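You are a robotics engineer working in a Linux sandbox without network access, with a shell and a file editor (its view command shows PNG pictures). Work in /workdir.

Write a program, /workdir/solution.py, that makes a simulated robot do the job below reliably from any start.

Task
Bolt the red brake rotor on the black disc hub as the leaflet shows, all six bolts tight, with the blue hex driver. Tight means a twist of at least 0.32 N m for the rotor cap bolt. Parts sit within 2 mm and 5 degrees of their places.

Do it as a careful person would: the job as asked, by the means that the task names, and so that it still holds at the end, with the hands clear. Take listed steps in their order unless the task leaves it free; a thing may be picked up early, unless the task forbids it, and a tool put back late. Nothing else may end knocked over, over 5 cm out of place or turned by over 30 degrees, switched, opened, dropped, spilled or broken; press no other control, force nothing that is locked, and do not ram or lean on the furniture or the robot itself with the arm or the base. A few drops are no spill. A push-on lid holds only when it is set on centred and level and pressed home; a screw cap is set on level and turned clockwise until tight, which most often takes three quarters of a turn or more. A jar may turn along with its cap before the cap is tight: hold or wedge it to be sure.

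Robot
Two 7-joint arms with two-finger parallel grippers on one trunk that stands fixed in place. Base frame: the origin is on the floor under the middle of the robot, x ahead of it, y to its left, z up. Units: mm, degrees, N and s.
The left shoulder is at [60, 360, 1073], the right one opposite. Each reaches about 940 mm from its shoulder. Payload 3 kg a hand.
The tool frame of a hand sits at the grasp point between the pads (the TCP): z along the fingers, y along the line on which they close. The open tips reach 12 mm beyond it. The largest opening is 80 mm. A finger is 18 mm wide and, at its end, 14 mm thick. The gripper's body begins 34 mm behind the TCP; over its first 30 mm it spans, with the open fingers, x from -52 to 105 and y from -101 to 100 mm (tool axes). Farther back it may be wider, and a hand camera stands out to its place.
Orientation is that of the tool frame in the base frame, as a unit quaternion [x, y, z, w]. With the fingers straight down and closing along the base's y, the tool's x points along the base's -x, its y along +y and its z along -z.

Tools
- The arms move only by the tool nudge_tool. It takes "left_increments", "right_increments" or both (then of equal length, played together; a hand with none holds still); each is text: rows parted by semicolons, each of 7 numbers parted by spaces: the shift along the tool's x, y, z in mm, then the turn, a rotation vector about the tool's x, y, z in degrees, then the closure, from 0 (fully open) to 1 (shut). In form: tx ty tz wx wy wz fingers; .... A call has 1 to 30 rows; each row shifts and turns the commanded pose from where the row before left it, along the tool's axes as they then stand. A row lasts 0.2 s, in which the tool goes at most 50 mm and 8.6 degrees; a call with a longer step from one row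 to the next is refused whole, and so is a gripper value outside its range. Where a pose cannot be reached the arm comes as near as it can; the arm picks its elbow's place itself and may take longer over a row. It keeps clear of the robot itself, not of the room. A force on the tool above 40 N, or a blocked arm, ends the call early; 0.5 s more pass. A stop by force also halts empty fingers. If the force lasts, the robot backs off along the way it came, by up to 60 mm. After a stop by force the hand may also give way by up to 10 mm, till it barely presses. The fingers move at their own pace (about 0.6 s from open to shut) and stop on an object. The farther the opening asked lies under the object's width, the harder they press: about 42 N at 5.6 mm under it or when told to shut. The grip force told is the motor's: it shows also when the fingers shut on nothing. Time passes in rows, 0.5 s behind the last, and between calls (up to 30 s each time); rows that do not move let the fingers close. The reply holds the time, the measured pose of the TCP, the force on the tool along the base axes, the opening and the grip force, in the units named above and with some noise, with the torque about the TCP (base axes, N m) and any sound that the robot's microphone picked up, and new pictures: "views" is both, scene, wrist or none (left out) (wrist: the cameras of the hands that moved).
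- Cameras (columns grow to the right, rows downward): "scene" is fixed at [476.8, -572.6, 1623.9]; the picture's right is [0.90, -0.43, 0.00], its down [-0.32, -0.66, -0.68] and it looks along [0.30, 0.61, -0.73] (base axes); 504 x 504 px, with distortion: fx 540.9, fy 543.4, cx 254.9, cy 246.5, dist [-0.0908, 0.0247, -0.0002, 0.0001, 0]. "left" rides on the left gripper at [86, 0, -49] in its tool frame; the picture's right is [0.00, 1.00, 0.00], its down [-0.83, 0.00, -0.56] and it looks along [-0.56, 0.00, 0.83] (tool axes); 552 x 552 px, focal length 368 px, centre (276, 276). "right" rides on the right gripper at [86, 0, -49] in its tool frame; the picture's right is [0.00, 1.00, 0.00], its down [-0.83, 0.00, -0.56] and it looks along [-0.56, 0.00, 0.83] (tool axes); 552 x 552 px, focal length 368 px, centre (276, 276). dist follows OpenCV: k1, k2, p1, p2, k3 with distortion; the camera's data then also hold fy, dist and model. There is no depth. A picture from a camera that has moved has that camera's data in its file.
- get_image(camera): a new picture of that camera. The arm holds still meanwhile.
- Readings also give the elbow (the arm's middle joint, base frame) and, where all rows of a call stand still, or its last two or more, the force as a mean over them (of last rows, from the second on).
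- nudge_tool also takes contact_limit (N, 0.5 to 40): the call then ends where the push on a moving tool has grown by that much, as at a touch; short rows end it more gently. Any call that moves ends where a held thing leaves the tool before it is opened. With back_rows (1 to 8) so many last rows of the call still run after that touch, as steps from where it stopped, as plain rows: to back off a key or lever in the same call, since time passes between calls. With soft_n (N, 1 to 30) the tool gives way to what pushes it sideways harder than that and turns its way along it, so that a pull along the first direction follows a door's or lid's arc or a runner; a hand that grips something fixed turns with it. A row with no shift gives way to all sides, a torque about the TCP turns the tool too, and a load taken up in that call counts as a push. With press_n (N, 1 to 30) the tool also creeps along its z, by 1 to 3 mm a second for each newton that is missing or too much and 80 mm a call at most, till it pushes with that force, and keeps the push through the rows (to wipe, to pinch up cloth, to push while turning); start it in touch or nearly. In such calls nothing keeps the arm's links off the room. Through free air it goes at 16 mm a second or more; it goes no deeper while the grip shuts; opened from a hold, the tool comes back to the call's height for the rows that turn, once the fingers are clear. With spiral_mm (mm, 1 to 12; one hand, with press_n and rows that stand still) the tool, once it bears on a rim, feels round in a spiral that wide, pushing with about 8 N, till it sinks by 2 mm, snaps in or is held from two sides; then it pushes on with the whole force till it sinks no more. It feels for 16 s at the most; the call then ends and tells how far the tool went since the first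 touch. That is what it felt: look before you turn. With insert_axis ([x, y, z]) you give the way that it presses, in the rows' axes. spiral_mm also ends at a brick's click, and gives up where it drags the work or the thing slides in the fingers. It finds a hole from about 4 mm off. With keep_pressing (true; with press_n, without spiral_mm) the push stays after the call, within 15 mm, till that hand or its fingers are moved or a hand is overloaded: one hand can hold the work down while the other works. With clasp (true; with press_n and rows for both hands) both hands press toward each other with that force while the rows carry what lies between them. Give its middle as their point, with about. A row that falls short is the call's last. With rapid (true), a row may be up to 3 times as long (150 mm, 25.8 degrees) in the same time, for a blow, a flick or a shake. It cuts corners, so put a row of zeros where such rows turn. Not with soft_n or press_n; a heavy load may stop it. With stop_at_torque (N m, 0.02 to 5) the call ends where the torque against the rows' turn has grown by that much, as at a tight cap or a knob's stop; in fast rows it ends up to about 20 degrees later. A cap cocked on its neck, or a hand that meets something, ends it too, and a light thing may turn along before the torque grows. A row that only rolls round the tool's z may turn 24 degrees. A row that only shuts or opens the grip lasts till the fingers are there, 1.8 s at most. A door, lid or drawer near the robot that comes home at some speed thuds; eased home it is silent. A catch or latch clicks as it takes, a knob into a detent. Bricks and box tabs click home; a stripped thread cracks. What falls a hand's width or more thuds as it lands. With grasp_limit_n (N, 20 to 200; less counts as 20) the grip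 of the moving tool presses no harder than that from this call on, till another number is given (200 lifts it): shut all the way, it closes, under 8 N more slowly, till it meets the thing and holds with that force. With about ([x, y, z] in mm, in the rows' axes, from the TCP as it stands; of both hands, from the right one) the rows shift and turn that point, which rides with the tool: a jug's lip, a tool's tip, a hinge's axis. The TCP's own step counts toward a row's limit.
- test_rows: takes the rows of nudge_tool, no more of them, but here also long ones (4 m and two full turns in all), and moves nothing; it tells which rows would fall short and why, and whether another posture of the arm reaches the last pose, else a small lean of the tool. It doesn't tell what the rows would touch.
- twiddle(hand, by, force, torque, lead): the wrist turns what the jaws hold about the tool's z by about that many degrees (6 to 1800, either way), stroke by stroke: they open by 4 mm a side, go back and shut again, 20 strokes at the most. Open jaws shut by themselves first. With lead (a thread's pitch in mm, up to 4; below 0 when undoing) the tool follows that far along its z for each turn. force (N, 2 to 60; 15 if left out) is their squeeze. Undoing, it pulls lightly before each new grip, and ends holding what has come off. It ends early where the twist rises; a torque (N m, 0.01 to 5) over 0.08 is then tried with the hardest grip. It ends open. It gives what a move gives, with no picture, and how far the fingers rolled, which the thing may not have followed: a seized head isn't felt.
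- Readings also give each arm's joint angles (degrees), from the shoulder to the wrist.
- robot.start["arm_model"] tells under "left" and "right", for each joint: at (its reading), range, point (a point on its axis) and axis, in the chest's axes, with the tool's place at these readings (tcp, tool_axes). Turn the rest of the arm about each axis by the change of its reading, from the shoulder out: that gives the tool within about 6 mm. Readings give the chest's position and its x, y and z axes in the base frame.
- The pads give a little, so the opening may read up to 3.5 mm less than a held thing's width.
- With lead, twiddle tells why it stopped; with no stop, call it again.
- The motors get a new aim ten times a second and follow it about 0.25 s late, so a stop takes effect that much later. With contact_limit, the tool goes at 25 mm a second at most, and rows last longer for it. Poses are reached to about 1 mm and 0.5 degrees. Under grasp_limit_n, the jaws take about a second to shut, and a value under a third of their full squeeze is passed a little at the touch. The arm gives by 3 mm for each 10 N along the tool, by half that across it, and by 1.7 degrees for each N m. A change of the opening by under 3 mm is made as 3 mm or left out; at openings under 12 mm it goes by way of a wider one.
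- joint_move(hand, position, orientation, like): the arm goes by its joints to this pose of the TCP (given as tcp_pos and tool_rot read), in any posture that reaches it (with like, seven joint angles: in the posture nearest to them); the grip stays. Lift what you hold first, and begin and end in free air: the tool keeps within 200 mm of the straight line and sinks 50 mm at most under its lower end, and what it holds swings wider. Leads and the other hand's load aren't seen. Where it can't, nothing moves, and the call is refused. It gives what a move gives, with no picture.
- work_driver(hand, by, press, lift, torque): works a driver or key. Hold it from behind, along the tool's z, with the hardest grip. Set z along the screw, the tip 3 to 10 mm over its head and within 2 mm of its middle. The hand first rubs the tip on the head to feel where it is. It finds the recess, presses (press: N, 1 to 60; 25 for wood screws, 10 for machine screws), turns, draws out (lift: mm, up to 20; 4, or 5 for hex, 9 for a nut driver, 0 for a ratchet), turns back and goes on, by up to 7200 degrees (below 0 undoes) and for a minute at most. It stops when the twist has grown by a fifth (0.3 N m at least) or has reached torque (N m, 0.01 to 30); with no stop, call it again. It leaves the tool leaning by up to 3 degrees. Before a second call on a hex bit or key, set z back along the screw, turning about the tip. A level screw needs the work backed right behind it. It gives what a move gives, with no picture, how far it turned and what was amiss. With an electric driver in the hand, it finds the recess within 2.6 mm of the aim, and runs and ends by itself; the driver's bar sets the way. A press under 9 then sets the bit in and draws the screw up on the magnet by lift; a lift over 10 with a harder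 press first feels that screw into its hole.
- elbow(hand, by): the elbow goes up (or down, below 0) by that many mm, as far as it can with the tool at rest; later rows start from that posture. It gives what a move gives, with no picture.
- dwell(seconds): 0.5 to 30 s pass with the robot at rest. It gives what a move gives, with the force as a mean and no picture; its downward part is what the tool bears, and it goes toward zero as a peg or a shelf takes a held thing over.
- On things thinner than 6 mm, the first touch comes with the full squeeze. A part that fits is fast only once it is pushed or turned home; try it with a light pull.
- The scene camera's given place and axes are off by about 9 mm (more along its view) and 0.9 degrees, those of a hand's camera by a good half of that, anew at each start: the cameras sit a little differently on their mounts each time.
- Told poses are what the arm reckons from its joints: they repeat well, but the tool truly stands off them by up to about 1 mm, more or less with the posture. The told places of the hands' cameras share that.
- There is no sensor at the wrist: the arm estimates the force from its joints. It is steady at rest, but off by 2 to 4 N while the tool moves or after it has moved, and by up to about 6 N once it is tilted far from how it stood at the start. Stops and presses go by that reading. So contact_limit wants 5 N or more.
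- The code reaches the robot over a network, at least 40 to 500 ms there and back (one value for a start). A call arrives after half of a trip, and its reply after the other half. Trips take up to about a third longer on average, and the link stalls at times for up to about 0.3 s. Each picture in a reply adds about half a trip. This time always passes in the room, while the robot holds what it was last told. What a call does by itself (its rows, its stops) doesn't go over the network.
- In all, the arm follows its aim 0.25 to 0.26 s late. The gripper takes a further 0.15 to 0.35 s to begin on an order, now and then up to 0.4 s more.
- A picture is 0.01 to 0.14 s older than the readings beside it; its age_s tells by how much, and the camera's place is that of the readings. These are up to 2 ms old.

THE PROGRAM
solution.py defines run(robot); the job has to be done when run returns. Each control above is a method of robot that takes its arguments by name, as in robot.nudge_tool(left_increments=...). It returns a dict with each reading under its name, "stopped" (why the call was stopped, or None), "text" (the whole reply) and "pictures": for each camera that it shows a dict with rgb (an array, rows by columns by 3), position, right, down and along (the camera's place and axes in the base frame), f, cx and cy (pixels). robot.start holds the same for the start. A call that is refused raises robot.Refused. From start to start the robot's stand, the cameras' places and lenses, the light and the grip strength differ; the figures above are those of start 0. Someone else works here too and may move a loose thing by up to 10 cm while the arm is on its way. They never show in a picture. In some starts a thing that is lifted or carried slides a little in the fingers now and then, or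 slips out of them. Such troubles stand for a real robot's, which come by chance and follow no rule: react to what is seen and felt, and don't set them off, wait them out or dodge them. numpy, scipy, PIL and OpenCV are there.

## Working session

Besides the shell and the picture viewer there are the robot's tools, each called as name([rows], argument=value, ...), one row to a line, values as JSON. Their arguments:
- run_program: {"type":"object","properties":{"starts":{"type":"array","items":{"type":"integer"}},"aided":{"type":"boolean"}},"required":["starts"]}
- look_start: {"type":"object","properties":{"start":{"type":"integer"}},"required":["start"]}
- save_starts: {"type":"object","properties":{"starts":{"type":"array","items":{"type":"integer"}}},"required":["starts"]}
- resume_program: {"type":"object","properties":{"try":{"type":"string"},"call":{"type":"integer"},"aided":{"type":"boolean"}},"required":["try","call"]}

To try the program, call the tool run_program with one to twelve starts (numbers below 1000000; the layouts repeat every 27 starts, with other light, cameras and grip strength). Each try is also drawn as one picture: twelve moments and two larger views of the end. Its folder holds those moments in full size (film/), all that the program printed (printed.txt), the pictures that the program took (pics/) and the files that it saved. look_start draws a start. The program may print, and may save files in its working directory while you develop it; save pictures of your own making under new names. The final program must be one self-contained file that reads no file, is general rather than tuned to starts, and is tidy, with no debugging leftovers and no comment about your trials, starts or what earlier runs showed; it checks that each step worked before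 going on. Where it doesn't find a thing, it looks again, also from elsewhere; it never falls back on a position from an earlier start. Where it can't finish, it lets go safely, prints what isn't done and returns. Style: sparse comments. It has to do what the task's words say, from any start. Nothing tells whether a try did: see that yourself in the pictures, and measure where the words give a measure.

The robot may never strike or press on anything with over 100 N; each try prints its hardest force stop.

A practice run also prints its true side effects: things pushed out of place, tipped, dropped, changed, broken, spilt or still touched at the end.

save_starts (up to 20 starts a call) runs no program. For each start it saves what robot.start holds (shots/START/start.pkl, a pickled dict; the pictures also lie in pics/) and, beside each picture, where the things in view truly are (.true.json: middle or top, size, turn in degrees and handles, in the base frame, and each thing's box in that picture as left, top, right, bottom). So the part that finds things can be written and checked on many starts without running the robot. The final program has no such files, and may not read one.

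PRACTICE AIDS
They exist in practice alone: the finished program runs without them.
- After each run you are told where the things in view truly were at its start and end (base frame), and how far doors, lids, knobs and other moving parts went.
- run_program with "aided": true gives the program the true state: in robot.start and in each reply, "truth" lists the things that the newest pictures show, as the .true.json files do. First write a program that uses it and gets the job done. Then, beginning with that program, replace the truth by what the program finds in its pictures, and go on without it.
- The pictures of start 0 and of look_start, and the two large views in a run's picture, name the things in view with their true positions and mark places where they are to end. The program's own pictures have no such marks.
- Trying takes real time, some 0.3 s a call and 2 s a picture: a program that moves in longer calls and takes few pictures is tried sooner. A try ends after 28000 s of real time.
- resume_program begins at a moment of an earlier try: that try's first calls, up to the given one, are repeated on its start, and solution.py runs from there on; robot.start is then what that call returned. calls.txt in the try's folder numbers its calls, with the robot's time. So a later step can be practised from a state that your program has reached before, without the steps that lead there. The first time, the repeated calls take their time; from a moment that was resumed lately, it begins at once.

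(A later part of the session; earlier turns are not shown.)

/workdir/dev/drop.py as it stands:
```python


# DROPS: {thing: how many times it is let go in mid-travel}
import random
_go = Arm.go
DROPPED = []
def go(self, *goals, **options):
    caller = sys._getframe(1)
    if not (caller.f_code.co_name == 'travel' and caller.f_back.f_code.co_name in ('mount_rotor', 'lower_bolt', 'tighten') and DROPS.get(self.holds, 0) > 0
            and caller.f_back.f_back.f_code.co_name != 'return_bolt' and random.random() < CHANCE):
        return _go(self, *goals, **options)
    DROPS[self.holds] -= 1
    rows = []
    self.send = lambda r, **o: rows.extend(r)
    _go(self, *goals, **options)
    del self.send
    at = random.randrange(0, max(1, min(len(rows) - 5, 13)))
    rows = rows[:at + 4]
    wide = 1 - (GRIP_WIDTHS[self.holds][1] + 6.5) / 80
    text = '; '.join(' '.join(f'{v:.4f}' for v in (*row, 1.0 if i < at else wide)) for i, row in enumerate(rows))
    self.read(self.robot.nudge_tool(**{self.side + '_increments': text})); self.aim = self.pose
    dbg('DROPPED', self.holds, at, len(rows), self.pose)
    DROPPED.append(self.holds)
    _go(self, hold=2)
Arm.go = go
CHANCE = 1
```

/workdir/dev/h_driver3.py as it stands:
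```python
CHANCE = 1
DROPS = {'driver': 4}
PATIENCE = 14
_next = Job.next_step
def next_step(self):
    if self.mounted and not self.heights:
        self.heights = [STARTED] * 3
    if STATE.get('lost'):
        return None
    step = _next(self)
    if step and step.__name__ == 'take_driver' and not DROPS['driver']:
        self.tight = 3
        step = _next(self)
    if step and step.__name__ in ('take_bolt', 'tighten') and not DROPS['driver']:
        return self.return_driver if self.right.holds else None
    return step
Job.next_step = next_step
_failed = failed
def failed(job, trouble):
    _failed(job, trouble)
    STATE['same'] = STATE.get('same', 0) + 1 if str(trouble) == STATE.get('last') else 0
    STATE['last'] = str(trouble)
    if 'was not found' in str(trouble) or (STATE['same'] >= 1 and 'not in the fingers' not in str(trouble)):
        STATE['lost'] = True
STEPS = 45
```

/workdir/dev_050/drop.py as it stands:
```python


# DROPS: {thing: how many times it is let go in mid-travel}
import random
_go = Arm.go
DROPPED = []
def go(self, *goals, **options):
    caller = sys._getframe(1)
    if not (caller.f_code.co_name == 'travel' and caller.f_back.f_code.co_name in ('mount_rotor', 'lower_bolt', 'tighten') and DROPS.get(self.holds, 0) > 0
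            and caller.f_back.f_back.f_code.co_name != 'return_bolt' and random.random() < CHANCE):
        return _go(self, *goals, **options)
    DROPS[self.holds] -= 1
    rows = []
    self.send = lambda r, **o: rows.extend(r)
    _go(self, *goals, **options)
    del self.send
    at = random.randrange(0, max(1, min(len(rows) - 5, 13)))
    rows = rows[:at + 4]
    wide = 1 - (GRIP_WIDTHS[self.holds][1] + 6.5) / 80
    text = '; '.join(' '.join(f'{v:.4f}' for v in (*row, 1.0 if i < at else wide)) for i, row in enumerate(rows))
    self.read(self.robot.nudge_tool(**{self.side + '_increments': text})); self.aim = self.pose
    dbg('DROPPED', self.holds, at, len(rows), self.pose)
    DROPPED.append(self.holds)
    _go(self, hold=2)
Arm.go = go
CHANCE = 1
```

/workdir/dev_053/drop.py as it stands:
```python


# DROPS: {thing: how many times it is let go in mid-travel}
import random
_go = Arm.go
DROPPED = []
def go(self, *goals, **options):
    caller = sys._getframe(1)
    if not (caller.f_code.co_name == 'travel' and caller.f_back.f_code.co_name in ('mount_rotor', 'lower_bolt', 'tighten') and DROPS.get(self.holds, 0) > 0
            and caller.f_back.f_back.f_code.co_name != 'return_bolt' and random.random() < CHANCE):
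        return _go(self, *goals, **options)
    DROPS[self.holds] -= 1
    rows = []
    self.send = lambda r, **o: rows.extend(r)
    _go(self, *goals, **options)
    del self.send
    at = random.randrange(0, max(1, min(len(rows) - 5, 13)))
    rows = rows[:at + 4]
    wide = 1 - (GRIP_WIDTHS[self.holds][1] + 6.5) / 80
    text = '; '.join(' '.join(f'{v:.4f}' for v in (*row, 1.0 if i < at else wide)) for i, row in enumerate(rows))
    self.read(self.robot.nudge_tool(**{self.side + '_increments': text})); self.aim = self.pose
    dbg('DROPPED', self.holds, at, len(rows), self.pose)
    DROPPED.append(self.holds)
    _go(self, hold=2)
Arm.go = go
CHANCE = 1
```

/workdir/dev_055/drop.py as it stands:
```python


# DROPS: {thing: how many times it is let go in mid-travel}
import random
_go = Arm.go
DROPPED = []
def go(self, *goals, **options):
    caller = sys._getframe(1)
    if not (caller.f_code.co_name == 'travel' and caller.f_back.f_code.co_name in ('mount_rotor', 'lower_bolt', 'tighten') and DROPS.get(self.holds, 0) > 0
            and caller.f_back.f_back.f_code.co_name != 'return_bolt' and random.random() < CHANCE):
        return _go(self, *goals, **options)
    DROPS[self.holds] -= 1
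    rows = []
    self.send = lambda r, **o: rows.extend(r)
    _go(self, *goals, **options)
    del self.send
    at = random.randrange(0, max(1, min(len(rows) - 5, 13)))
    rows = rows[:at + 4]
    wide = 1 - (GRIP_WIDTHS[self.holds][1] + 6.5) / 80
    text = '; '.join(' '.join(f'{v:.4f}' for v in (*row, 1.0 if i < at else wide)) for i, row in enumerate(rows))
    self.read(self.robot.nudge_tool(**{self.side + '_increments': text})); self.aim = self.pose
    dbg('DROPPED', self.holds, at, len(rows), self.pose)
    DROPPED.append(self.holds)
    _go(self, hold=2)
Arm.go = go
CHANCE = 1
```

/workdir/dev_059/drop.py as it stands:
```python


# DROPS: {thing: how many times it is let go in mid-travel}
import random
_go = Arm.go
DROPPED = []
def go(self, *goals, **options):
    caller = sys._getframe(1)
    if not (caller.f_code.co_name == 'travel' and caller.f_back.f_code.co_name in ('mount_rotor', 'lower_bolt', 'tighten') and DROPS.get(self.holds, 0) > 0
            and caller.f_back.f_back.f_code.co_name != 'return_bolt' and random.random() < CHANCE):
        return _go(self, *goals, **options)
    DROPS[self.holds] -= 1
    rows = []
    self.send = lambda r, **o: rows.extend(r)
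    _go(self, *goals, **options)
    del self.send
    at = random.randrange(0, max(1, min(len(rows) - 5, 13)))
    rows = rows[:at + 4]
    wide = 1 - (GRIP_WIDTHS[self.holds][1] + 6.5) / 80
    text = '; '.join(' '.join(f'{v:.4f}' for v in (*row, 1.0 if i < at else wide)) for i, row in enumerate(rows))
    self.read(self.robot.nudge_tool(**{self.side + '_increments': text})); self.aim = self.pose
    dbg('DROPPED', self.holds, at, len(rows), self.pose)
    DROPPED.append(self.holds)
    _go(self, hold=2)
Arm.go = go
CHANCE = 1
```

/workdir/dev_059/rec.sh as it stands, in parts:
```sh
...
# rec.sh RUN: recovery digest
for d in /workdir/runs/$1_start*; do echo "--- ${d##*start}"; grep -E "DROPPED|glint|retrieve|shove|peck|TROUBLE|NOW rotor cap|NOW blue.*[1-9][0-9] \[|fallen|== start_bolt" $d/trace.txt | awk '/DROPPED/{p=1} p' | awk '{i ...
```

```bash
cd /workdir; sed -i "s/STATE\['same'\] >= 1/STATE['same'] >= 2/" dev/h_driver3.py; ./build.sh dev/drop.py dev/h_driver3.py
```

```text
1872 solution.py
```

run_program(starts=[160,161,162,163,164,165,166,167,168,169,170,171], aided=true)

```text
start 160: the program ran to its end; ended at 379 s after 210 calls; force stops 0; side effects: blue driver on the floor; picture: runs/063_start160/film.png
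truly, at the start (base frame, mm): red brake rotor middle [810.0, 140.0, 838.0], turned -70.0 degrees; rotor cap bolt middle [740.0, -130.0, 825.0], turned -90.0 degrees; rotor cap bolt middle [740.0, -158.0, 825.0], turned -90.0 degrees; rotor cap bolt middle [740.0, -186.0, 825.0], turned -90.0 degrees; rotor cap bolt middle [740.0, -214.0, 825.0], turned -90.0 degrees; rotor cap bolt middle [740.0, -242.0, 825.0], turned -90.0 degrees; rotor cap bolt middle [740.0, -270.0, 825.0], turned -90.0 degrees; blue hex driver middle [850.0, -220.0, 871.0], turned -90.0 degrees; rotor job board middle [790.0, -30.0, 824.0], turned -90.0 degrees
truly, at the end (base frame, mm): red brake rotor middle [702.0, -4.0, 931.0], turned -78.0 degrees; rotor cap bolt middle [740.0, -130.0, 825.0], turned -90.0 degrees; rotor cap bolt middle [740.0, -158.0, 825.0], turned -90.0 degrees; rotor cap bolt middle [740.0, -186.0, 825.0], turned -90.0 degrees; rotor cap bolt middle [740.0, -214.0, 825.0], turned -90.0 degrees; rotor cap bolt middle [740.0, -242.0, 825.0], turned -90.0 degrees; rotor cap bolt middle [740.0, -270.0, 825.0], turned -90.0 degrees
move_hub: the fingers do not come free of the hub
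at call 59 112.8
tighten: the driver is not in the fingers
at call 166 308.3
survey: the driver was not found
at call 204 373.5
Not done: 3 of the 6 bolts are in and 0 are tight.

start 161: the program ran to its end; ended at 1075 s after 539 calls; force stops 0; side effects: none; picture: runs/063_start161/film.png
truly, at the start (base frame, mm): red brake rotor middle [760.0, 190.0, 838.0], turned -70.0 degrees; rotor cap bolt middle [690.0, -80.0, 825.0], turned -90.0 degrees; rotor cap bolt middle [690.0, -108.0, 825.0], turned -90.0 degrees; rotor cap bolt middle [690.0, -136.0, 825.0], turned -90.0 degrees; rotor cap bolt middle [690.0, -164.0, 825.0], turned -90.0 degrees; rotor cap bolt middle [690.0, -192.0, 825.0], turned -90.0 degrees; rotor cap bolt middle [690.0, -220.0, 825.0], turned -90.0 degrees; blue hex driver middle [800.0, -170.0, 871.0], turned -90.0 degrees; black disc hub middle [785.0, 20.0, 877.0], turned -90.0 degrees; rotor job board middle [740.0, 20.0, 824.0], turned -90.0 degrees; green star driver middle [730.0, 479.0, 806.0], turned -90.0 degrees
truly, at the end (base frame, mm): red brake rotor middle [651.0, 48.0, 931.0], turned -90.0 degrees; rotor cap bolt middle [690.0, -80.0, 825.0], turned -90.0 degrees; rotor cap bolt middle [690.0, -108.0, 825.0], turned -90.0 degrees; rotor cap bolt middle [690.0, -136.0, 825.0], turned -90.0 degrees; rotor cap bolt middle [690.0, -164.0, 825.0], turned -90.0 degrees; rotor cap bolt middle [690.0, -192.0, 825.0], turned -90.0 degrees; rotor cap bolt middle [690.0, -220.0, 825.0], turned -90.0 degrees
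tighten: the driver is not in the fingers
at call 105 187.1
recover_driver: the fallen part is not in the fingers
at call 154 274.8
tighten: the driver is not in the fingers
at call 262 488.2
tighten: the driver is not in the fingers
at call 405 765.2
recover_driver: there is no room for the hand where the part has fallen
at call 453 845.3
recover_driver: there is no room for the hand where the part has fallen
at call 493 940.8
recover_driver: there is no room for the hand where the part has fallen
at call 533 1036.2
Not done: 3 of the 6 bolts are in and 0 are tight.

start 162: the program ran to its end; ended at 317 s after 149 calls; force stops 0; side effects: blue driver on the floor; picture: runs/063_start162/film.png
truly, at the start (base frame, mm): red brake rotor middle [760.0, 240.0, 838.0], turned -70.0 degrees; rotor cap bolt middle [690.0, -30.0, 825.0], turned -90.0 degrees; rotor cap bolt middle [690.0, -58.0, 825.0], turned -90.0 degrees; rotor cap bolt middle [690.0, -86.0, 825.0], turned -90.0 degrees; rotor cap bolt middle [690.0, -114.0, 825.0], turned -90.0 degrees; rotor cap bolt middle [690.0, -142.0, 825.0], turned -90.0 degrees; rotor cap bolt middle [690.0, -170.0, 825.0], turned -90.0 degrees; blue hex driver middle [800.0, -120.0, 871.0], turned -90.0 degrees; rotor job board middle [740.0, 70.0, 824.0], turned -90.0 degrees; black disc hub middle [785.0, 70.0, 877.0], turned -90.0 degrees; green star driver middle [730.0, 529.0, 806.0], turned -90.0 degrees
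truly, at the end (base frame, mm): red brake rotor middle [648.0, 91.0, 931.0], turned -89.0 degrees; rotor cap bolt middle [690.0, -30.0, 825.0], turned -90.0 degrees; rotor cap bolt middle [690.0, -58.0, 825.0], turned -90.0 degrees; rotor cap bolt middle [690.0, -86.0, 825.0], turned -90.0 degrees; rotor cap bolt middle [690.0, -114.0, 825.0], turned -90.0 degrees; rotor cap bolt middle [690.0, -142.0, 825.0], turned -90.0 degrees; rotor cap bolt middle [690.0, -170.0, 825.0], turned -90.0 degrees
tighten: the driver is not in the fingers
at call 105 231.8
survey: the driver was not found
at call 143 307.8
Not done: 3 of the 6 bolts are in and 0 are tight.

start 163: the program ran to its end; ended at 493 s after 254 calls; force stops 0; side effects: none; picture: runs/063_start163/film.png
truly, at the start (base frame, mm): red brake rotor middle [660.0, 190.0, 838.0], turned -70.0 degrees; rotor cap bolt middle [590.0, -108.0, 825.0], turned -90.0 degrees; rotor cap bolt middle [590.0, -136.0, 825.0], turned -90.0 degrees; rotor cap bolt middle [590.0, -164.0, 825.0], turned -90.0 degrees; rotor cap bolt middle [590.0, -192.0, 825.0], turned -90.0 degrees; rotor cap bolt middle [590.0, -220.0, 825.0], turned -90.0 degrees; blue hex driver middle [700.0, -170.0, 871.0], turned -90.0 degrees; black disc hub middle [685.0, 20.0, 877.0], turned -90.0 degrees; rotor job board middle [640.0, 20.0, 824.0], turned -90.0 degrees; rotor leaflet middle [860.0, -230.0, 933.0], turned -90.0 degrees; green star driver middle [630.0, 479.0, 806.0], turned -90.0 degrees
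truly, at the end (base frame, mm): red brake rotor middle [687.0, -26.0, 880.0], turned -94.0 degrees; rotor cap bolt middle [590.0, -80.0, 825.0], turned -90.0 degrees; rotor cap bolt middle [590.0, -108.0, 825.0], turned -90.0 degrees; rotor cap bolt middle [590.0, -136.0, 825.0], turned -90.0 degrees; rotor cap bolt middle [590.0, -164.0, 825.0], turned -90.0 degrees; rotor cap bolt middle [590.0, -192.0, 825.0], turned -90.0 degrees; rotor cap bolt middle [590.0, -220.0, 825.0], turned -90.0 degrees; green star driver middle [630.0, 479.0, 806.0], turned -90.0 degrees
truly, parts that move: mountain bike axle turns from 0 (shut) to 360 (open) degrees: -0 at the start, -0 to -0 on the way, -0 at the end; five millimetre key turns from 0 (shut) to 180 (open) degrees: -0 at the start, -0 to -0 on the way, -0 at the end
tighten: the driver is not in the fingers
at call 89 153.1
tighten: the driver is not in the fingers
at call 198 383.2
survey: the rotor was not found
at call 248 481.1
Not done: 3 of the 6 bolts are in and 0 are tight.

start 164: the program ran to its end; ended at 631 s after 309 calls; force stops 0; side effects: none; picture: runs/063_start164/film.png
truly, at the start (base frame, mm): red brake rotor middle [710.0, 190.0, 838.0], turned -70.0 degrees; rotor cap bolt middle [640.0, -80.0, 825.0], turned -90.0 degrees; rotor cap bolt middle [640.0, -108.0, 825.0], turned -90.0 degrees; rotor cap bolt middle [640.0, -136.0, 825.0], turned -90.0 degrees; rotor cap bolt middle [640.0, -164.0, 825.0], turned -90.0 degrees; rotor cap bolt middle [640.0, -192.0, 825.0], turned -90.0 degrees; rotor cap bolt middle [640.0, -220.0, 825.0], turned -90.0 degrees; blue hex driver middle [750.0, -170.0, 871.0], turned -90.0 degrees; black disc hub middle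 [735.0, 20.0, 877.0], turned -90.0 degrees; rotor job board middle [690.0, 20.0, 824.0], turned -90.0 degrees; green star driver middle [680.0, 479.0, 806.0], turned -90.0 degrees
truly, at the end (base frame, mm): red brake rotor middle [699.0, 35.0, 931.0], turned -91.0 degrees; rotor cap bolt middle [639.0, -80.0, 825.0], turned -90.0 degrees; rotor cap bolt middle [640.0, -108.0, 825.0], turned -90.0 degrees; rotor cap bolt middle [640.0, -136.0, 825.0], turned -90.0 degrees; rotor cap bolt middle [640.0, -164.0, 825.0], turned -90.0 degrees; rotor cap bolt middle [640.0, -192.0, 825.0], turned -90.0 degrees; rotor cap bolt middle [640.0, -220.0, 825.0], turned -90.0 degrees
truly, parts that move: mountain bike axle turns from 0 (shut) to 360 (open) degrees: -0 at the start, -0 to -0 on the way, -0 at the end
tighten: the driver is not in the fingers
at call 105 180.0
tighten: the driver is not in the fingers
at call 183 332.7
recover_driver: there is no room for the hand where the part has fallen
at call 223 399.6
recover_driver: there is no room for the hand where the part has fallen
at call 263 495.6
recover_driver: there is no room for the hand where the part has fallen
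at call 303 592.1
Not done: 3 of the 6 bolts are in and 0 are tight.

start 165: the program ran to its end; ended at 269 s after 145 calls; force stops 0; side effects: none; picture: runs/063_start165/film.png
truly, at the start (base frame, mm): red brake rotor middle [710.0, 140.0, 838.0], turned -70.0 degrees; rotor cap bolt middle [640.0, -130.0, 825.0], turned -90.0 degrees; rotor cap bolt middle [640.0, -158.0, 825.0], turned -90.0 degrees; rotor cap bolt middle [640.0, -186.0, 825.0], turned -90.0 degrees; rotor cap bolt middle [640.0, -214.0, 825.0], turned -90.0 degrees; rotor cap bolt middle [640.0, -242.0, 825.0], turned -90.0 degrees; rotor cap bolt middle [640.0, -270.0, 825.0], turned -90.0 degrees; blue hex driver middle [750.0, -220.0, 871.0], turned -90.0 degrees; green star driver middle [680.0, 429.0, 806.0], turned -90.0 degrees; black disc hub middle [735.0, -30.0, 877.0], turned -90.0 degrees; rotor job board middle [690.0, -30.0, 824.0], turned -90.0 degrees; rotor leaflet middle [910.0, -280.0, 933.0], turned -90.0 degrees
truly, at the end (base frame, mm): red brake rotor middle [739.0, -60.0, 908.0], turned 13.0 degrees; rotor cap bolt middle [640.0, -130.0, 825.0], turned -90.0 degrees; rotor cap bolt middle [640.0, -158.0, 825.0], turned -90.0 degrees; rotor cap bolt middle [640.0, -186.0, 825.0], turned -90.0 degrees; rotor cap bolt middle [640.0, -214.0, 825.0], turned -90.0 degrees; rotor cap bolt middle [640.0, -242.0, 825.0], turned -90.0 degrees; rotor cap bolt middle [640.0, -270.0, 825.0], turned -90.0 degrees; green star driver middle [680.0, 429.0, 806.0], turned -90.0 degrees
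tighten: the driver is not in the fingers
at call 89 157.7
survey: the rotor was not found
at call 139 257.4
Not done: 3 of the 6 bolts are in and 0 are tight.

start 166: the program ran to its end; ended at 246 s after 150 calls; force stops 0; side effects: blue driver on the floor; picture: runs/063_start166/film.png
truly, at the start (base frame, mm): red brake rotor middle [810.0, 140.0, 838.0], turned -70.0 degrees; rotor cap bolt middle [740.0, -130.0, 825.0], turned -90.0 degrees; rotor cap bolt middle [740.0, -158.0, 825.0], turned -90.0 degrees; rotor cap bolt middle [740.0, -186.0, 825.0], turned -90.0 degrees; rotor cap bolt middle [740.0, -214.0, 825.0], turned -90.0 degrees; rotor cap bolt middle [740.0, -242.0, 825.0], turned -90.0 degrees; rotor cap bolt middle [740.0, -270.0, 825.0], turned -90.0 degrees; blue hex driver middle [850.0, -220.0, 871.0], turned -90.0 degrees
truly, at the end (base frame, mm): red brake rotor middle [702.0, -2.0, 931.0], turned -90.0 degrees; rotor cap bolt middle [740.0, -130.0, 825.0], turned -90.0 degrees; rotor cap bolt middle [740.0, -158.0, 825.0], turned -90.0 degrees; rotor cap bolt middle [740.0, -186.0, 825.0], turned -90.0 degrees; rotor cap bolt middle [740.0, -214.0, 825.0], turned -90.0 degrees; rotor cap bolt middle [740.0, -242.0, 825.0], turned -90.0 degrees; rotor cap bolt middle [740.0, -270.0, 825.0], turned -90.0 degrees
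tighten: the driver is not in the fingers
at call 106 184.6
survey: the driver was not found
at call 144 241.6
Not done: 3 of the 6 bolts are in and 0 are tight.

start 167: the program ran to its end; ended at 1344 s after 726 calls; force stops 0; side effects: none; picture: runs/063_start167/film.png
truly, at the start (base frame, mm): red brake rotor middle [760.0, 190.0, 838.0], turned -70.0 degrees; rotor cap bolt middle [690.0, -80.0, 825.0], turned -90.0 degrees; rotor cap bolt middle [690.0, -108.0, 825.0], turned -90.0 degrees; rotor cap bolt middle [690.0, -136.0, 825.0], turned -90.0 degrees; rotor cap bolt middle [690.0, -164.0, 825.0], turned -90.0 degrees; rotor cap bolt middle [690.0, -192.0, 825.0], turned -90.0 degrees; rotor cap bolt middle [690.0, -220.0, 825.0], turned -90.0 degrees; blue hex driver middle [800.0, -170.0, 871.0], turned -90.0 degrees; rotor leaflet middle [960.0, -230.0, 933.0], turned -90.0 degrees
truly, at the end (base frame, mm): red brake rotor middle [652.0, 48.0, 931.0], turned -90.0 degrees; rotor cap bolt middle [690.0, -80.0, 825.0], turned -90.0 degrees; rotor cap bolt middle [690.0, -108.0, 825.0], turned -90.0 degrees; rotor cap bolt middle [690.0, -136.0, 825.0], turned -90.0 degrees; rotor cap bolt middle [690.0, -164.0, 825.0], turned -90.0 degrees; rotor cap bolt middle [690.0, -192.0, 825.0], turned -90.0 degrees; rotor cap bolt middle [690.0, -220.0, 825.0], turned -90.0 degrees
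truly, parts that move: mountain bike axle turns from 0 (shut) to 360 (open) degrees: -0 at the start, -0 to -0 on the way, -0 at the end; wheel cassette turns from 0 (shut) to 360 (open) degrees: -0 at the start, -0 to -0 on the way, -0 at the end
take_driver: the driver is not in the fingers
at call 100 182.0
tighten: the driver is not in the fingers
at call 146 257.6
recover_driver: the right arm falls short
at call 201 359.6
tighten: the driver is not in the fingers
at call 353 644.0
recover_driver: the fallen part is not in the fingers
at call 404 737.7
tighten: the driver is not in the fingers
at call 513 945.3
recover_driver: the fallen part is not in the fingers
at call 594 1101.6
tighten: the driver is not in the fingers
at call 670 1248.8
Not done: 3 of the 6 bolts are in and 3 are tight.

start 168: the program ran to its end; ended at 855 s after 401 calls; force stops 0; side effects: none; picture: runs/063_start168/film.png
truly, at the start (base frame, mm): red brake rotor middle [760.0, 240.0, 838.0], turned -70.0 degrees; rotor cap bolt middle [690.0, -30.0, 825.0], turned -90.0 degrees; rotor cap bolt middle [690.0, -58.0, 825.0], turned -90.0 degrees; rotor cap bolt middle [690.0, -86.0, 825.0], turned -90.0 degrees; rotor cap bolt middle [690.0, -114.0, 825.0], turned -90.0 degrees; rotor cap bolt middle [690.0, -142.0, 825.0], turned -90.0 degrees; rotor cap bolt middle [690.0, -170.0, 825.0], turned -90.0 degrees; blue hex driver middle [800.0, -120.0, 871.0], turned -90.0 degrees; black disc hub middle [785.0, 70.0, 877.0], turned -90.0 degrees; rotor job board middle [740.0, 70.0, 824.0], turned -90.0 degrees; green star driver middle [730.0, 529.0, 806.0], turned -90.0 degrees
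truly, at the end (base frame, mm): red brake rotor middle [653.0, 97.0, 931.0], turned -90.0 degrees; rotor cap bolt middle [690.0, -31.0, 825.0], turned -91.0 degrees; rotor cap bolt middle [690.0, -58.0, 825.0], turned -90.0 degrees; rotor cap bolt middle [690.0, -86.0, 825.0], turned -90.0 degrees; rotor cap bolt middle [690.0, -114.0, 825.0], turned -90.0 degrees; rotor cap bolt middle [690.0, -142.0, 825.0], turned -90.0 degrees; rotor cap bolt middle [690.0, -170.0, 825.0], turned -90.0 degrees
tighten: the driver is not in the fingers
at call 105 220.4
tighten: the driver is not in the fingers
at call 216 472.5
tighten: the driver is not in the fingers
at call 262 561.4
tighten: the driver is not in the fingers
at call 343 740.5
Not done: 3 of the 6 bolts are in and 3 are tight.

start 169: the program ran to its end; ended at 256 s after 144 calls; force stops 0; side effects: none; picture: runs/063_start169/film.png
truly, at the start (base frame, mm): red brake rotor middle [660.0, 190.0, 838.0], turned -70.0 degrees; rotor cap bolt middle [590.0, -80.0, 825.0], turned -90.0 degrees; rotor cap bolt middle [590.0, -108.0, 825.0], turned -90.0 degrees; rotor cap bolt middle [590.0, -136.0, 825.0], turned -90.0 degrees; rotor cap bolt middle [590.0, -164.0, 825.0], turned -90.0 degrees; rotor cap bolt middle [590.0, -192.0, 825.0], turned -90.0 degrees; rotor cap bolt middle [590.0, -220.0, 825.0], turned -90.0 degrees; blue hex driver middle [700.0, -170.0, 871.0], turned -90.0 degrees; black disc hub middle [685.0, 20.0, 877.0], turned -90.0 degrees; rotor leaflet middle [860.0, -230.0, 933.0], turned -90.0 degrees; rotor job board middle [640.0, 20.0, 824.0], turned -90.0 degrees; green star driver middle [630.0, 479.0, 806.0], turned -90.0 degrees
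truly, at the end (base frame, mm): red brake rotor middle [685.0, -32.0, 878.0], turned -94.0 degrees; rotor cap bolt middle [590.0, -80.0, 825.0], turned -90.0 degrees; rotor cap bolt middle [590.0, -108.0, 825.0], turned -90.0 degrees; rotor cap bolt middle [590.0, -136.0, 825.0], turned -90.0 degrees; rotor cap bolt middle [590.0, -164.0, 825.0], turned -90.0 degrees; rotor cap bolt middle [590.0, -192.0, 825.0], turned -90.0 degrees; rotor cap bolt middle [590.0, -220.0, 825.0], turned -90.0 degrees
tighten: the driver is not in the fingers
at call 88 149.1
survey: the rotor was not found
at call 138 244.9
Not done: 3 of the 6 bolts are in and 0 are tight.

start 170: the program ran to its end; ended at 757 s after 307 calls; force stops 0; side effects: none; picture: runs/063_start170/film.png
truly, at the start (base frame, mm): red brake rotor middle [710.0, 190.0, 838.0], turned -70.0 degrees; rotor cap bolt middle [640.0, -80.0, 825.0], turned -90.0 degrees; rotor cap bolt middle [640.0, -108.0, 825.0], turned -90.0 degrees; rotor cap bolt middle [640.0, -136.0, 825.0], turned -90.0 degrees; rotor cap bolt middle [640.0, -164.0, 825.0], turned -90.0 degrees; rotor cap bolt middle [640.0, -192.0, 825.0], turned -90.0 degrees; rotor cap bolt middle [640.0, -220.0, 825.0], turned -90.0 degrees; blue hex driver middle [750.0, -170.0, 871.0], turned -90.0 degrees; black disc hub middle [735.0, 20.0, 877.0], turned -90.0 degrees; green star driver middle [680.0, 479.0, 806.0], turned -90.0 degrees; rotor job board middle [690.0, 20.0, 824.0], turned -90.0 degrees
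truly, at the end (base frame, mm): red brake rotor middle [699.0, 36.0, 931.0], turned -89.0 degrees; rotor cap bolt middle [640.0, -80.0, 825.0], turned -90.0 degrees; rotor cap bolt middle [640.0, -108.0, 825.0], turned -90.0 degrees; rotor cap bolt middle [640.0, -136.0, 825.0], turned -90.0 degrees; rotor cap bolt middle [640.0, -164.0, 825.0], turned -90.0 degrees; rotor cap bolt middle [640.0, -192.0, 825.0], turned -90.0 degrees; rotor cap bolt middle [640.0, -220.0, 825.0], turned -90.0 degrees
truly, parts that move: mountain bike axle turns from 0 (shut) to 360 (open) degrees: -0 at the start, -0 to -0 on the way, -0 at the end
tighten: the driver is not in the fingers
at call 103 232.9
tighten: the driver is not in the fingers
at call 165 366.0
recover_driver: there is no room for the hand where the part has fallen
at call 221 483.5
recover_driver: there is no room for the hand where the part has fallen
at call 261 599.1
recover_driver: there is no room for the hand where the part has fallen
at call 301 714.4
Not done: 3 of the 6 bolts are in and 0 are tight.

start 171: the program ran to its end; ended at 1143 s after 558 calls; force stops 0; side effects: none; picture: runs/063_start171/film.png
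truly, at the start (base frame, mm): red brake rotor middle [710.0, 140.0, 838.0], turned -70.0 degrees; rotor cap bolt middle [640.0, -130.0, 825.0], turned -90.0 degrees; rotor cap bolt middle [640.0, -158.0, 825.0], turned -90.0 degrees; rotor cap bolt middle [640.0, -186.0, 825.0], turned -90.0 degrees; rotor cap bolt middle [640.0, -214.0, 825.0], turned -90.0 degrees; rotor cap bolt middle [640.0, -242.0, 825.0], turned -90.0 degrees; rotor cap bolt middle [640.0, -270.0, 825.0], turned -90.0 degrees; blue hex driver middle [750.0, -220.0, 871.0], turned -90.0 degrees; green star driver middle [680.0, 429.0, 806.0], turned -90.0 degrees; black disc hub middle [735.0, -30.0, 877.0], turned -90.0 degrees; rotor job board middle [690.0, -30.0, 824.0], turned -90.0 degrees; rotor leaflet middle [910.0, -280.0, 933.0], turned -90.0 degrees
truly, at the end (base frame, mm): red brake rotor middle [735.0, -30.0, 931.0], turned -90.0 degrees; rotor cap bolt middle [641.0, -130.0, 825.0], turned -90.0 degrees; rotor cap bolt middle [640.0, -158.0, 825.0], turned -90.0 degrees; rotor cap bolt middle [640.0, -186.0, 825.0], turned -90.0 degrees; rotor cap bolt middle [640.0, -214.0, 825.0], turned -90.0 degrees; rotor cap bolt middle [640.0, -242.0, 825.0], turned -90.0 degrees; rotor cap bolt middle [640.0, -270.0, 825.0], turned -90.0 degrees; green star driver middle [680.0, 429.0, 806.0], turned -90.0 degrees
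truly, parts that move: five millimetre key turns from 0 (shut) to 180 (open) degrees: -0 at the start, -0 to -0 on the way, -0 at the end
tighten: the driver is not in the fingers
at call 88 165.1
tighten: the driver is not in the fingers
at call 195 394.7
tighten: the driver is not in the fingers
at call 329 678.8
tighten: the driver is not in the fingers
at call 438 904.1
Not done: 3 of the 6 bolts are in and 3 are tight.
```

```bash
cd /workdir; for s in 160 161 162 163 164 165 166 167 168 169 170 171; do echo "=== $s"; grep -E 'DROPPED|TROUBLE|retrieve|peck|shove|NOW blue|stowed|fallen' runs/063_start$s/trace.txt | awk '{if ($3=="peck") {n++; last=$NF; next} if (n) {print "            " n " pecks " last; n=0} if ($3=="NOW" && prev=="NOW") next; prev=$3; print}' | grep -v 'TROUBLE the driver is not in' | sed -E 's/ +/ /g; s/(\.[0-9])[0-9]+/\1/g; s/^ ?([0-9]+) [0-9.]+ /\1 /; s/blue hex driver//' | cut -c1-130; done
```

```text
=== 160
59 ##### TROUBLE the fingers do not come free of the hub
60 NOW  [850.0 -220.0 871.0] -90.0 0 [809.0 933.0]
165 DROPPED driver 2 6 <818.1 -197.7 1081.5 y-74.5 t5.6>
204 ##### TROUBLE the driver was not found
=== 161
104 DROPPED driver 6 10 <746.9 -101.6 1079.1 y-44.9 t0.0>
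106 NOW  [676.0 -79.0 861.0] 141.0 138 [809.0 913.0]
145 fallen <697.3 -52.4 821.0 y-38.4 t41.5> 0.6
146 retrieve 383 False [<653.9 -100.8 907.6 y96.5 t0.0> <735.4 -220.7 873.2 y-90.0 t40.0>]
154 ##### TROUBLE the fallen part is not in the fingers
155 NOW  [681.0 -88.0 846.0] 154.0 119 [809.0 883.0]
194 fallen <700.8 -47.6 820.9 y-26.2 t61.3> 0.7
195 retrieve 436 False [<675.0 -103.2 860.4 y-101.1 t0.0> <710.1 -300.6 834.0 y90.0 t15.0>]
225 fallen <710.6 -365.0 808.3 y0.1 t88.9> 0.6
226 retrieve 449 True [<729.6 -365.1 814.4 y0.1 t1.0> <779.8 -169.6 962.2 y160.0 t90.0>]
 1 pecks 28.2
261 DROPPED driver 5 9 <720.9 -61.9 1080.1 y12.1 t0.3>
263 NOW  [763.0 -48.0 821.0] -141.0 81 [792.0 850.0]
302 fallen <732.2 -7.3 828.9 y39.6 t80.4> 0.7
303 retrieve 158 False [<773.1 -62.0 823.3 y-53.2 t0.0> <750.6 -220.4 822.0 y90.0 t0.0>]
332 fallen <751.6 -289.2 808.6 y2.5 t86.7> 0.5
333 retrieve 225 False [<749.0 -231.2 819.9 y-87.4 t0.0> <710.6 -300.4 818.5 y-150.0 t0.0>]
359 fallen <659.8 -331.1 808.4 y-59.9 t89.3> 0.6
360 retrieve 367 True [<669.3 -347.4 814.5 y-59.9 t0.7> <779.8 -169.6 962.2 y160.0 t90.0>]
 4 pecks 28.0
404 DROPPED driver 7 11 <687.1 -17.2 1079.3 y25.1 t0.2>
406 NOW  [797.0 152.0 817.0] -6.0 90 [809.0 826.0]
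453 fallen <792.2 99.6 817.3 y-5.8 t89.5> 0.7
453 retrieve 0 False None
453 ##### TROUBLE there is no room for the hand where the part has fallen
454 NOW  [797.0 152.0 817.0] -6.0 90 [809.0 826.0]
493 fallen <792.1 99.8 816.9 y-5.8 t89.5> 0.7
493 retrieve 0 False None
493 ##### TROUBLE there is no room for the hand where the part has fallen
494 NOW  [797.0 152.0 817.0] -6.0 90 [809.0 826.0]
533 fallen <792.1 99.8 817.0 y-5.8 t89.2> 0.6
533 retrieve 0 False None
533 ##### TROUBLE there is no room for the hand where the part has fallen
534 NOW  [797.0 152.0 817.0] -6.0 90 [809.0 826.0]
=== 162
104 DROPPED driver 6 10 <743.2 -54.2 1079.5 y-43.7 t1.4>
143 ##### TROUBLE the driver was not found
=== 163
88 DROPPED driver 6 10 <694.6 -107.8 1080.7 y-42.9 t0.2>
90 NOW  [629.0 -81.0 831.0] -154.0 90 [809.0 852.0]
129 fallen <606.3 -34.5 830.5 y26.0 t89.9> 0.7
130 retrieve 128 False [<640.7 -106.8 839.3 y-93.9 t10.0> <611.3 -300.3 819.6 y-150.0 t22.0>]
157 fallen <687.3 -323.5 808.9 y-109.3 t89.5> 0.6
158 retrieve 627 True [<680.3 -343.4 815.7 y70.8 t19.9> <709.2 -191.5 962.2 y150.0 t90.0>]
 2 pecks 28.1
197 DROPPED driver 10 14 <683.4 -21.2 1081.0 y27.1 t0.0>
199 NOW  [695.0 -138.0 817.0] 128.0 90 [809.0 826.0]
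248 ##### TROUBLE the rotor was not found
249 NOW  [695.0 -138.0 817.0] 128.0 90 [809.0 826.0]
=== 164
104 DROPPED driver 1 5 <746.8 -158.5 1080.0 y-82.6 t0.1>
106 NOW  [671.0 -115.0 838.0] -159.0 94 [809.0 867.0]
145 fallen <650.7 -66.2 834.2 y20.7 t86.6> 0.7
146 retrieve 455 True [<626.7 -75.0 852.1 y-156.7 t13.7> <722.2 -184.7 962.2 y160.0 t90.0>]
 1 pecks 28.2
182 DROPPED driver 5 9 <716.1 -35.1 1079.3 y31.2 t0.3>
184 NOW  [807.0 -6.0 817.0] -178.0 90 [809.0 826.0]
223 fallen <804.9 46.9 817.2 y2.1 t88.9> 0.6
223 retrieve 0 False None
223 ##### TROUBLE there is no room for the hand where the part has fallen
224 NOW  [807.0 -6.0 817.0] -178.0 90 [809.0 826.0]
263 fallen <804.8 46.9 816.9 y2.1 t89.0> 0.6
263 retrieve 0 False None
263 ##### TROUBLE there is no room for the hand where the part has fallen
264 NOW  [807.0 -6.0 817.0] -178.0 90 [809.0 826.0]
303 fallen <804.7 46.6 817.4 y2.1 t89.0> 0.6
303 retrieve 0 False None
303 ##### TROUBLE there is no room for the hand where the part has fallen
304 NOW  [807.0 -6.0 817.0] -178.0 90 [809.0 826.0]
=== 165
88 DROPPED driver 11 15 <737.3 -95.9 1082.2 y-1.9 t0.1>
90 NOW  [724.0 -125.0 826.0] 9.0 98 [809.0 843.0]
139 ##### TROUBLE the rotor was not found
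140 NOW  [724.0 -125.0 826.0] 9.0 98 [809.0 843.0]
=== 166
105 DROPPED driver 10 14 <750.5 -98.9 1081.9 y-13.2 t2.1>
144 ##### TROUBLE the driver was not found
=== 167
101 NOW  [802.0 -171.0 871.0] -89.0 2 [808.0 934.0]
145 DROPPED driver 6 10 <745.1 -98.5 1078.6 y-41.1 t0.3>
147 NOW  [747.0 43.0 871.0] 120.0 180 [809.0 933.0]
186 fallen <746.3 42.6 818.2 y-60.0 t0.1> 0.6
187 retrieve 12 False [<746.1 42.5 905.9 y1.3 t0.0> <734.4 -220.2 898.7 y-120.0 t40.0>]
201 ##### TROUBLE the right arm falls short
202 NOW  [707.0 -225.0 837.0] -2.0 118 [800.0 875.0]
241 fallen <704.6 -270.8 812.2 y-2.0 t62.1> 0.7
242 retrieve 1069 False [<706.8 -220.1 850.9 y-92.5 t0.0> <709.4 -300.3 827.9 y-120.0 t20.0>]
270 fallen <677.9 -353.0 809.2 y149.4 t83.6> 0.5
271 retrieve 187 True [<694.5 -362.1 815.3 y149.4 t6.4> <779.7 -169.5 961.2 y-20.0 t90.0>]
 16 pecks 28.7
352 DROPPED driver 1 5 <785.5 -147.8 1080.7 y-15.5 t0.8>
354 NOW  [818.0 -180.0 850.0] 90.0 126 [807.0 893.0]
393 fallen <859.6 -181.4 818.5 y-90.3 t54.1> 0.8
394 retrieve 762 False [<795.9 -181.1 869.6 y179.7 t0.0> <734.3 -221.1 841.5 y90.0 t22.0>]
404 ##### TROUBLE the fallen part is not in the fingers
405 NOW  [808.0 -181.0 862.0] 90.0 141 [809.0 916.0]
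444 fallen <840.5 -182.6 821.4 y89.8 t39.9> 0.6
445 retrieve 856 False [<799.6 -182.6 879.2 y-0.0 t0.0> <709.2 -301.2 826.5 y-120.0 t40.0>]
475 fallen <675.0 -358.6 808.4 y-30.6 t84.3> 0.6
476 retrieve 204 True [<691.6 -367.7 814.6 y-30.6 t5.7> <779.8 -173.0 961.2 y170.0 t90.0>]
 1 pecks 28.5
512 DROPPED driver 8 12 <670.6 4.1 1080.5 y32.8 t0.1>
514 NOW  [719.0 -46.0 826.0] -106.0 85 [799.0 853.0]
553 fallen <668.0 -34.3 830.7 y73.5 t84.4> 0.7
554 retrieve 82 False [<740.0 -52.7 829.2 y-14.3 t15.0> <734.6 -221.3 847.8 y90.0 t0.0>]
582 fallen <740.9 -293.3 808.3 y4.2 t87.2> 0.6
583 retrieve 103 True [<722.0 -295.0 814.3 y4.2 t2.7> <813.1 -185.0 961.2 y150.0 t90.0>]
594 ##### TROUBLE the fallen part is not in the fingers
595 NOW  [646.0 -369.0 810.0] -26.0 91 [801.0 819.0]
634 fallen <667.1 -325.5 808.1 y-26.5 t89.3> 0.6
635 retrieve 655 True [<684.1 -334.1 814.1 y-26.5 t0.6> <813.1 -185.0 961.2 y-30.0 t90.0>]
 1 pecks 28.5
669 DROPPED driver 3 7 <745.5 -106.6 1080.3 y-7.5 t0.1>
671 NOW  [802.0 -169.0 871.0] -30.0 3 [808.0 934.0]
721 stowed [ -0.3 -0.3 -39.2]
=== 168
104 DROPPED driver 10 14 <711.1 -6.9 1079.8 y-12.7 t1.0>
106 NOW  [675.0 -24.0 828.0] -94.0 100 [808.0 847.0]
145 fallen <623.7 -20.3 817.7 y-93.8 t80.0> 0.6
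146 retrieve 75 False [<730.1 -30.6 840.6 y-34.0 t0.0> <734.6 -170.2 841.6 y30.0 t0.0>]
174 fallen <638.8 -224.0 814.1 y-59.2 t84.9> 0.6
175 retrieve 351 True [<647.4 -239.3 817.2 y-60.9 t12.6> <782.8 -114.0 962.3 y160.0 t90.0>]
 2 pecks 28.6
215 DROPPED driver 0 4 <797.9 -122.0 1080.1 y-40.4 t3.5>
217 NOW  [802.0 -122.0 871.0] 140.0 3 [807.0 935.0]
261 DROPPED driver 3 7 <760.0 -69.8 1081.2 y-17.4 t2.3>
263 NOW  [722.0 -181.0 822.0] -179.0 103 [800.0 844.0]
302 fallen <722.7 -231.5 809.9 y0.8 t77.1> 0.6
303 retrieve 246 True [<703.7 -233.1 818.4 y0.8 t12.8> <814.4 -135.1 961.7 y160.0 t90.0>]
 2 pecks 28.5
342 DROPPED driver 1 5 <777.0 -99.4 1081.4 y-13.3 t2.0>
344 NOW  [802.0 -119.0 871.0] -45.0 3 [808.0 934.0]
396 stowed [ -0.4 -0.1 -39.8]
=== 169
87 DROPPED driver 12 16 <688.6 -44.1 1080.0 y3.9 t0.3>
89 NOW  [741.0 -94.0 817.0] 162.0 90 [809.0 826.0]
138 ##### TROUBLE the rotor was not found
139 NOW  [741.0 -94.0 817.0] 162.0 90 [809.0 826.0]
=== 170
102 DROPPED driver 1 5 <747.0 -159.6 1080.7 y-82.3 t0.1>
104 NOW  [751.0 -169.0 871.0] -90.0 1 [809.0 933.0]
164 DROPPED driver 6 10 <731.6 -100.2 1079.6 y-43.0 t0.1>
166 NOW  [796.0 -54.0 823.0] 23.0 83 [795.0 852.0]
221 fallen <778.0 -5.7 829.5 y-156.8 t82.2> 0.6
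221 retrieve 0 False None
221 ##### TROUBLE there is no room for the hand where the part has fallen
222 NOW  [796.0 -54.0 823.0] 23.0 83 [795.0 852.0]
261 fallen <778.0 -5.4 829.7 y-156.9 t82.4> 0.6
261 retrieve 0 False None
261 ##### TROUBLE there is no room for the hand where the part has fallen
262 NOW  [796.0 -54.0 823.0] 23.0 83 [795.0 852.0]
301 fallen <778.0 -5.3 829.6 y-156.9 t82.6> 0.6
301 retrieve 0 False None
301 ##### TROUBLE there is no room for the hand where the part has fallen
302 NOW  [796.0 -54.0 823.0] 23.0 83 [795.0 852.0]
=== 171
87 DROPPED driver 8 12 <741.1 -129.9 1079.9 y-26.2 t0.1>
89 NOW  [677.0 -133.0 838.0] 12.0 95 [809.0 867.0]
128 fallen <668.2 -81.1 833.4 y11.7 t85.7> 0.6
129 retrieve 248 False [<678.7 -142.0 848.6 y-80.2 t22.0> <659.8 -349.9 847.0 y-0.0 t15.0>]
155 fallen <598.8 -355.8 807.7 y90.8 t89.7> 0.6
156 retrieve 652 True [<598.5 -336.8 813.7 y90.8 t0.2> <763.6 -234.6 961.5 y-30.0 t90.0>]
 1 pecks 28.3
194 DROPPED driver 5 9 <735.9 -115.8 1079.5 y7.2 t0.1>
196 NOW  [647.0 -148.0 845.0] -136.0 117 [809.0 880.0]
235 fallen <614.1 -114.3 820.3 y44.1 t63.4> 0.6
236 retrieve 338 False [<663.2 -164.8 860.5 y-90.8 t0.0> <700.1 -269.8 851.4 y-0.0 t15.0>]
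261 fallen <607.0 -276.8 820.3 y-73.5 t66.9> 0.6
262 retrieve 1026 False [<658.0 -261.8 854.2 y-163.6 t0.0> <660.0 -349.7 824.3 y-120.0 t40.0>]
290 fallen <621.9 -414.3 808.5 y-30.0 t88.8> 0.5
291 retrieve 437 True [<638.4 -423.7 814.5 y-30.0 t1.1> <730.4 -222.6 961.5 y170.0 t90.0>]
 1 pecks 28.3
328 DROPPED driver 1 5 <751.6 -195.7 1080.5 y-2.8 t0.1>
330 NOW  [795.0 -229.0 887.0] 155.0 50 [817.0 958.0]
373 fallen <833.9 -236.4 920.0 y154.9 t49.8> 0.7
374 retrieve 83 False [<785.9 -226.5 886.4 y3.2 t50.0> <685.2 -269.5 843.6 y-90.0 t20.0>]
401 fallen <687.7 -326.5 839.6 y90.2 t74.9> 0.6
402 retrieve 115 True [<686.6 -320.0 863.6 y-177.1 t18.0> <734.9 -239.7 961.5 y-30.0 t90.0>]
 1 pecks 28.9
437 DROPPED driver 11 15 <740.9 -128.1 1080.3 y-41.8 t0.2>
439 NOW  [788.0 -389.0 862.0] 72.0 180 [800.0 924.0]
478 fallen <787.8 -388.4 809.4 y-107.6 t0.3> 0.6
479 retrieve 416 False [<791.2 -388.8 898.2 y173.0 t15.0> <660.3 -349.5 865.1 y-120.0 t40.0>]
507 fallen <628.0 -401.8 808.0 y-30.1 t89.3> 0.5
508 retrieve 358 True [<644.4 -411.4 814.0 y-30.1 t0.6> <730.2 -219.1 961.5 y160.0 t90.0>]
 1 pecks 28.6
553 stowed [ 0.2 -0.7 -38.6]
```

```bash
cd /workdir && ls && cat build.sh && wc -l dev/*.py | tail -5 && cp -r dev dev_063 && ls dev | head -200 | tr '\n' ' '
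```

```text
build.sh
dev
dev_018
dev_024
dev_031
dev_032
dev_033
dev_041
dev_047
dev_050
dev_053
dev_055
dev_059
pics
resume.sh
runs
shots
solution.py
start0
v
#!/bin/bash
# build.sh [final | extra files]
cd /workdir
if [ "$1" = final ]; then cat dev/{a_head,b_vis,c_parts,d_arm,e_job}.py | grep -v '#D$' > solution.py
else cat dev/{a_head,b_vis,c_parts,d_arm,e_job,z_debug}.py "$@" > solution.py; fi
python3 -c "import ast;ast.parse(open('solution.py').read())" && wc -l solution.py
    17 dev/t96.py
    53 dev/x_arm.py
    33 dev/x_arm2.py
    98 dev/z_debug.py
  4373 total
a_head.py b_vis.py base.py c_parts.py cal1.npy calL.pkl calR.pkl d_arm.py dep.sh drop.py drop1.py e1.py e10.py e2.py e3.py e4.py e5.py e6.py e7.py e8.py e9.py e_job.py ed.py h_bolt1.py h_driver1.py h_driver2.py h_driver3.py h_rotor0.py h_rotor1.py ik.py load.py log.py m1.py m2.py m3.py m4.py mont.py multi.py off.py rec.sh rect.npy show.py stop3.py str.sh t1.py t10.py t100.py t101.py t102.py t103.py t104.py t105.py t11.py t12.py t13.py t14.py t15.py t16.py t2.py t20.py t21.py t22.py t23.py t24.py t25.py t26.py t27.py t28.py t3.py t30.py t31.py t32.py t33.py t34.py t35.py t36.py t4.py t40.py t41.py t42.py t43.py t44.py t45.py t46.py t47.py t48.py t49.py t5.py t50.py t51.py t52.py t53.py t54.py t55.py t56.py t57.py t58.py t6.py t60.py t61.py t62.py t63.py t64.py t65.py t66.py t67.py t68.py t69.py t7.py t70.py t71.py t72.py t73.py t74.py t75.py t76.py t77.py t78.py t79.py t8.py t80.py t81.py t82.py t83.py t84.py t9.py t90.py t91.py t92.py t93.py t94.py t95.py t96.py x_arm.py x_arm2.py z_debug.py 
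```

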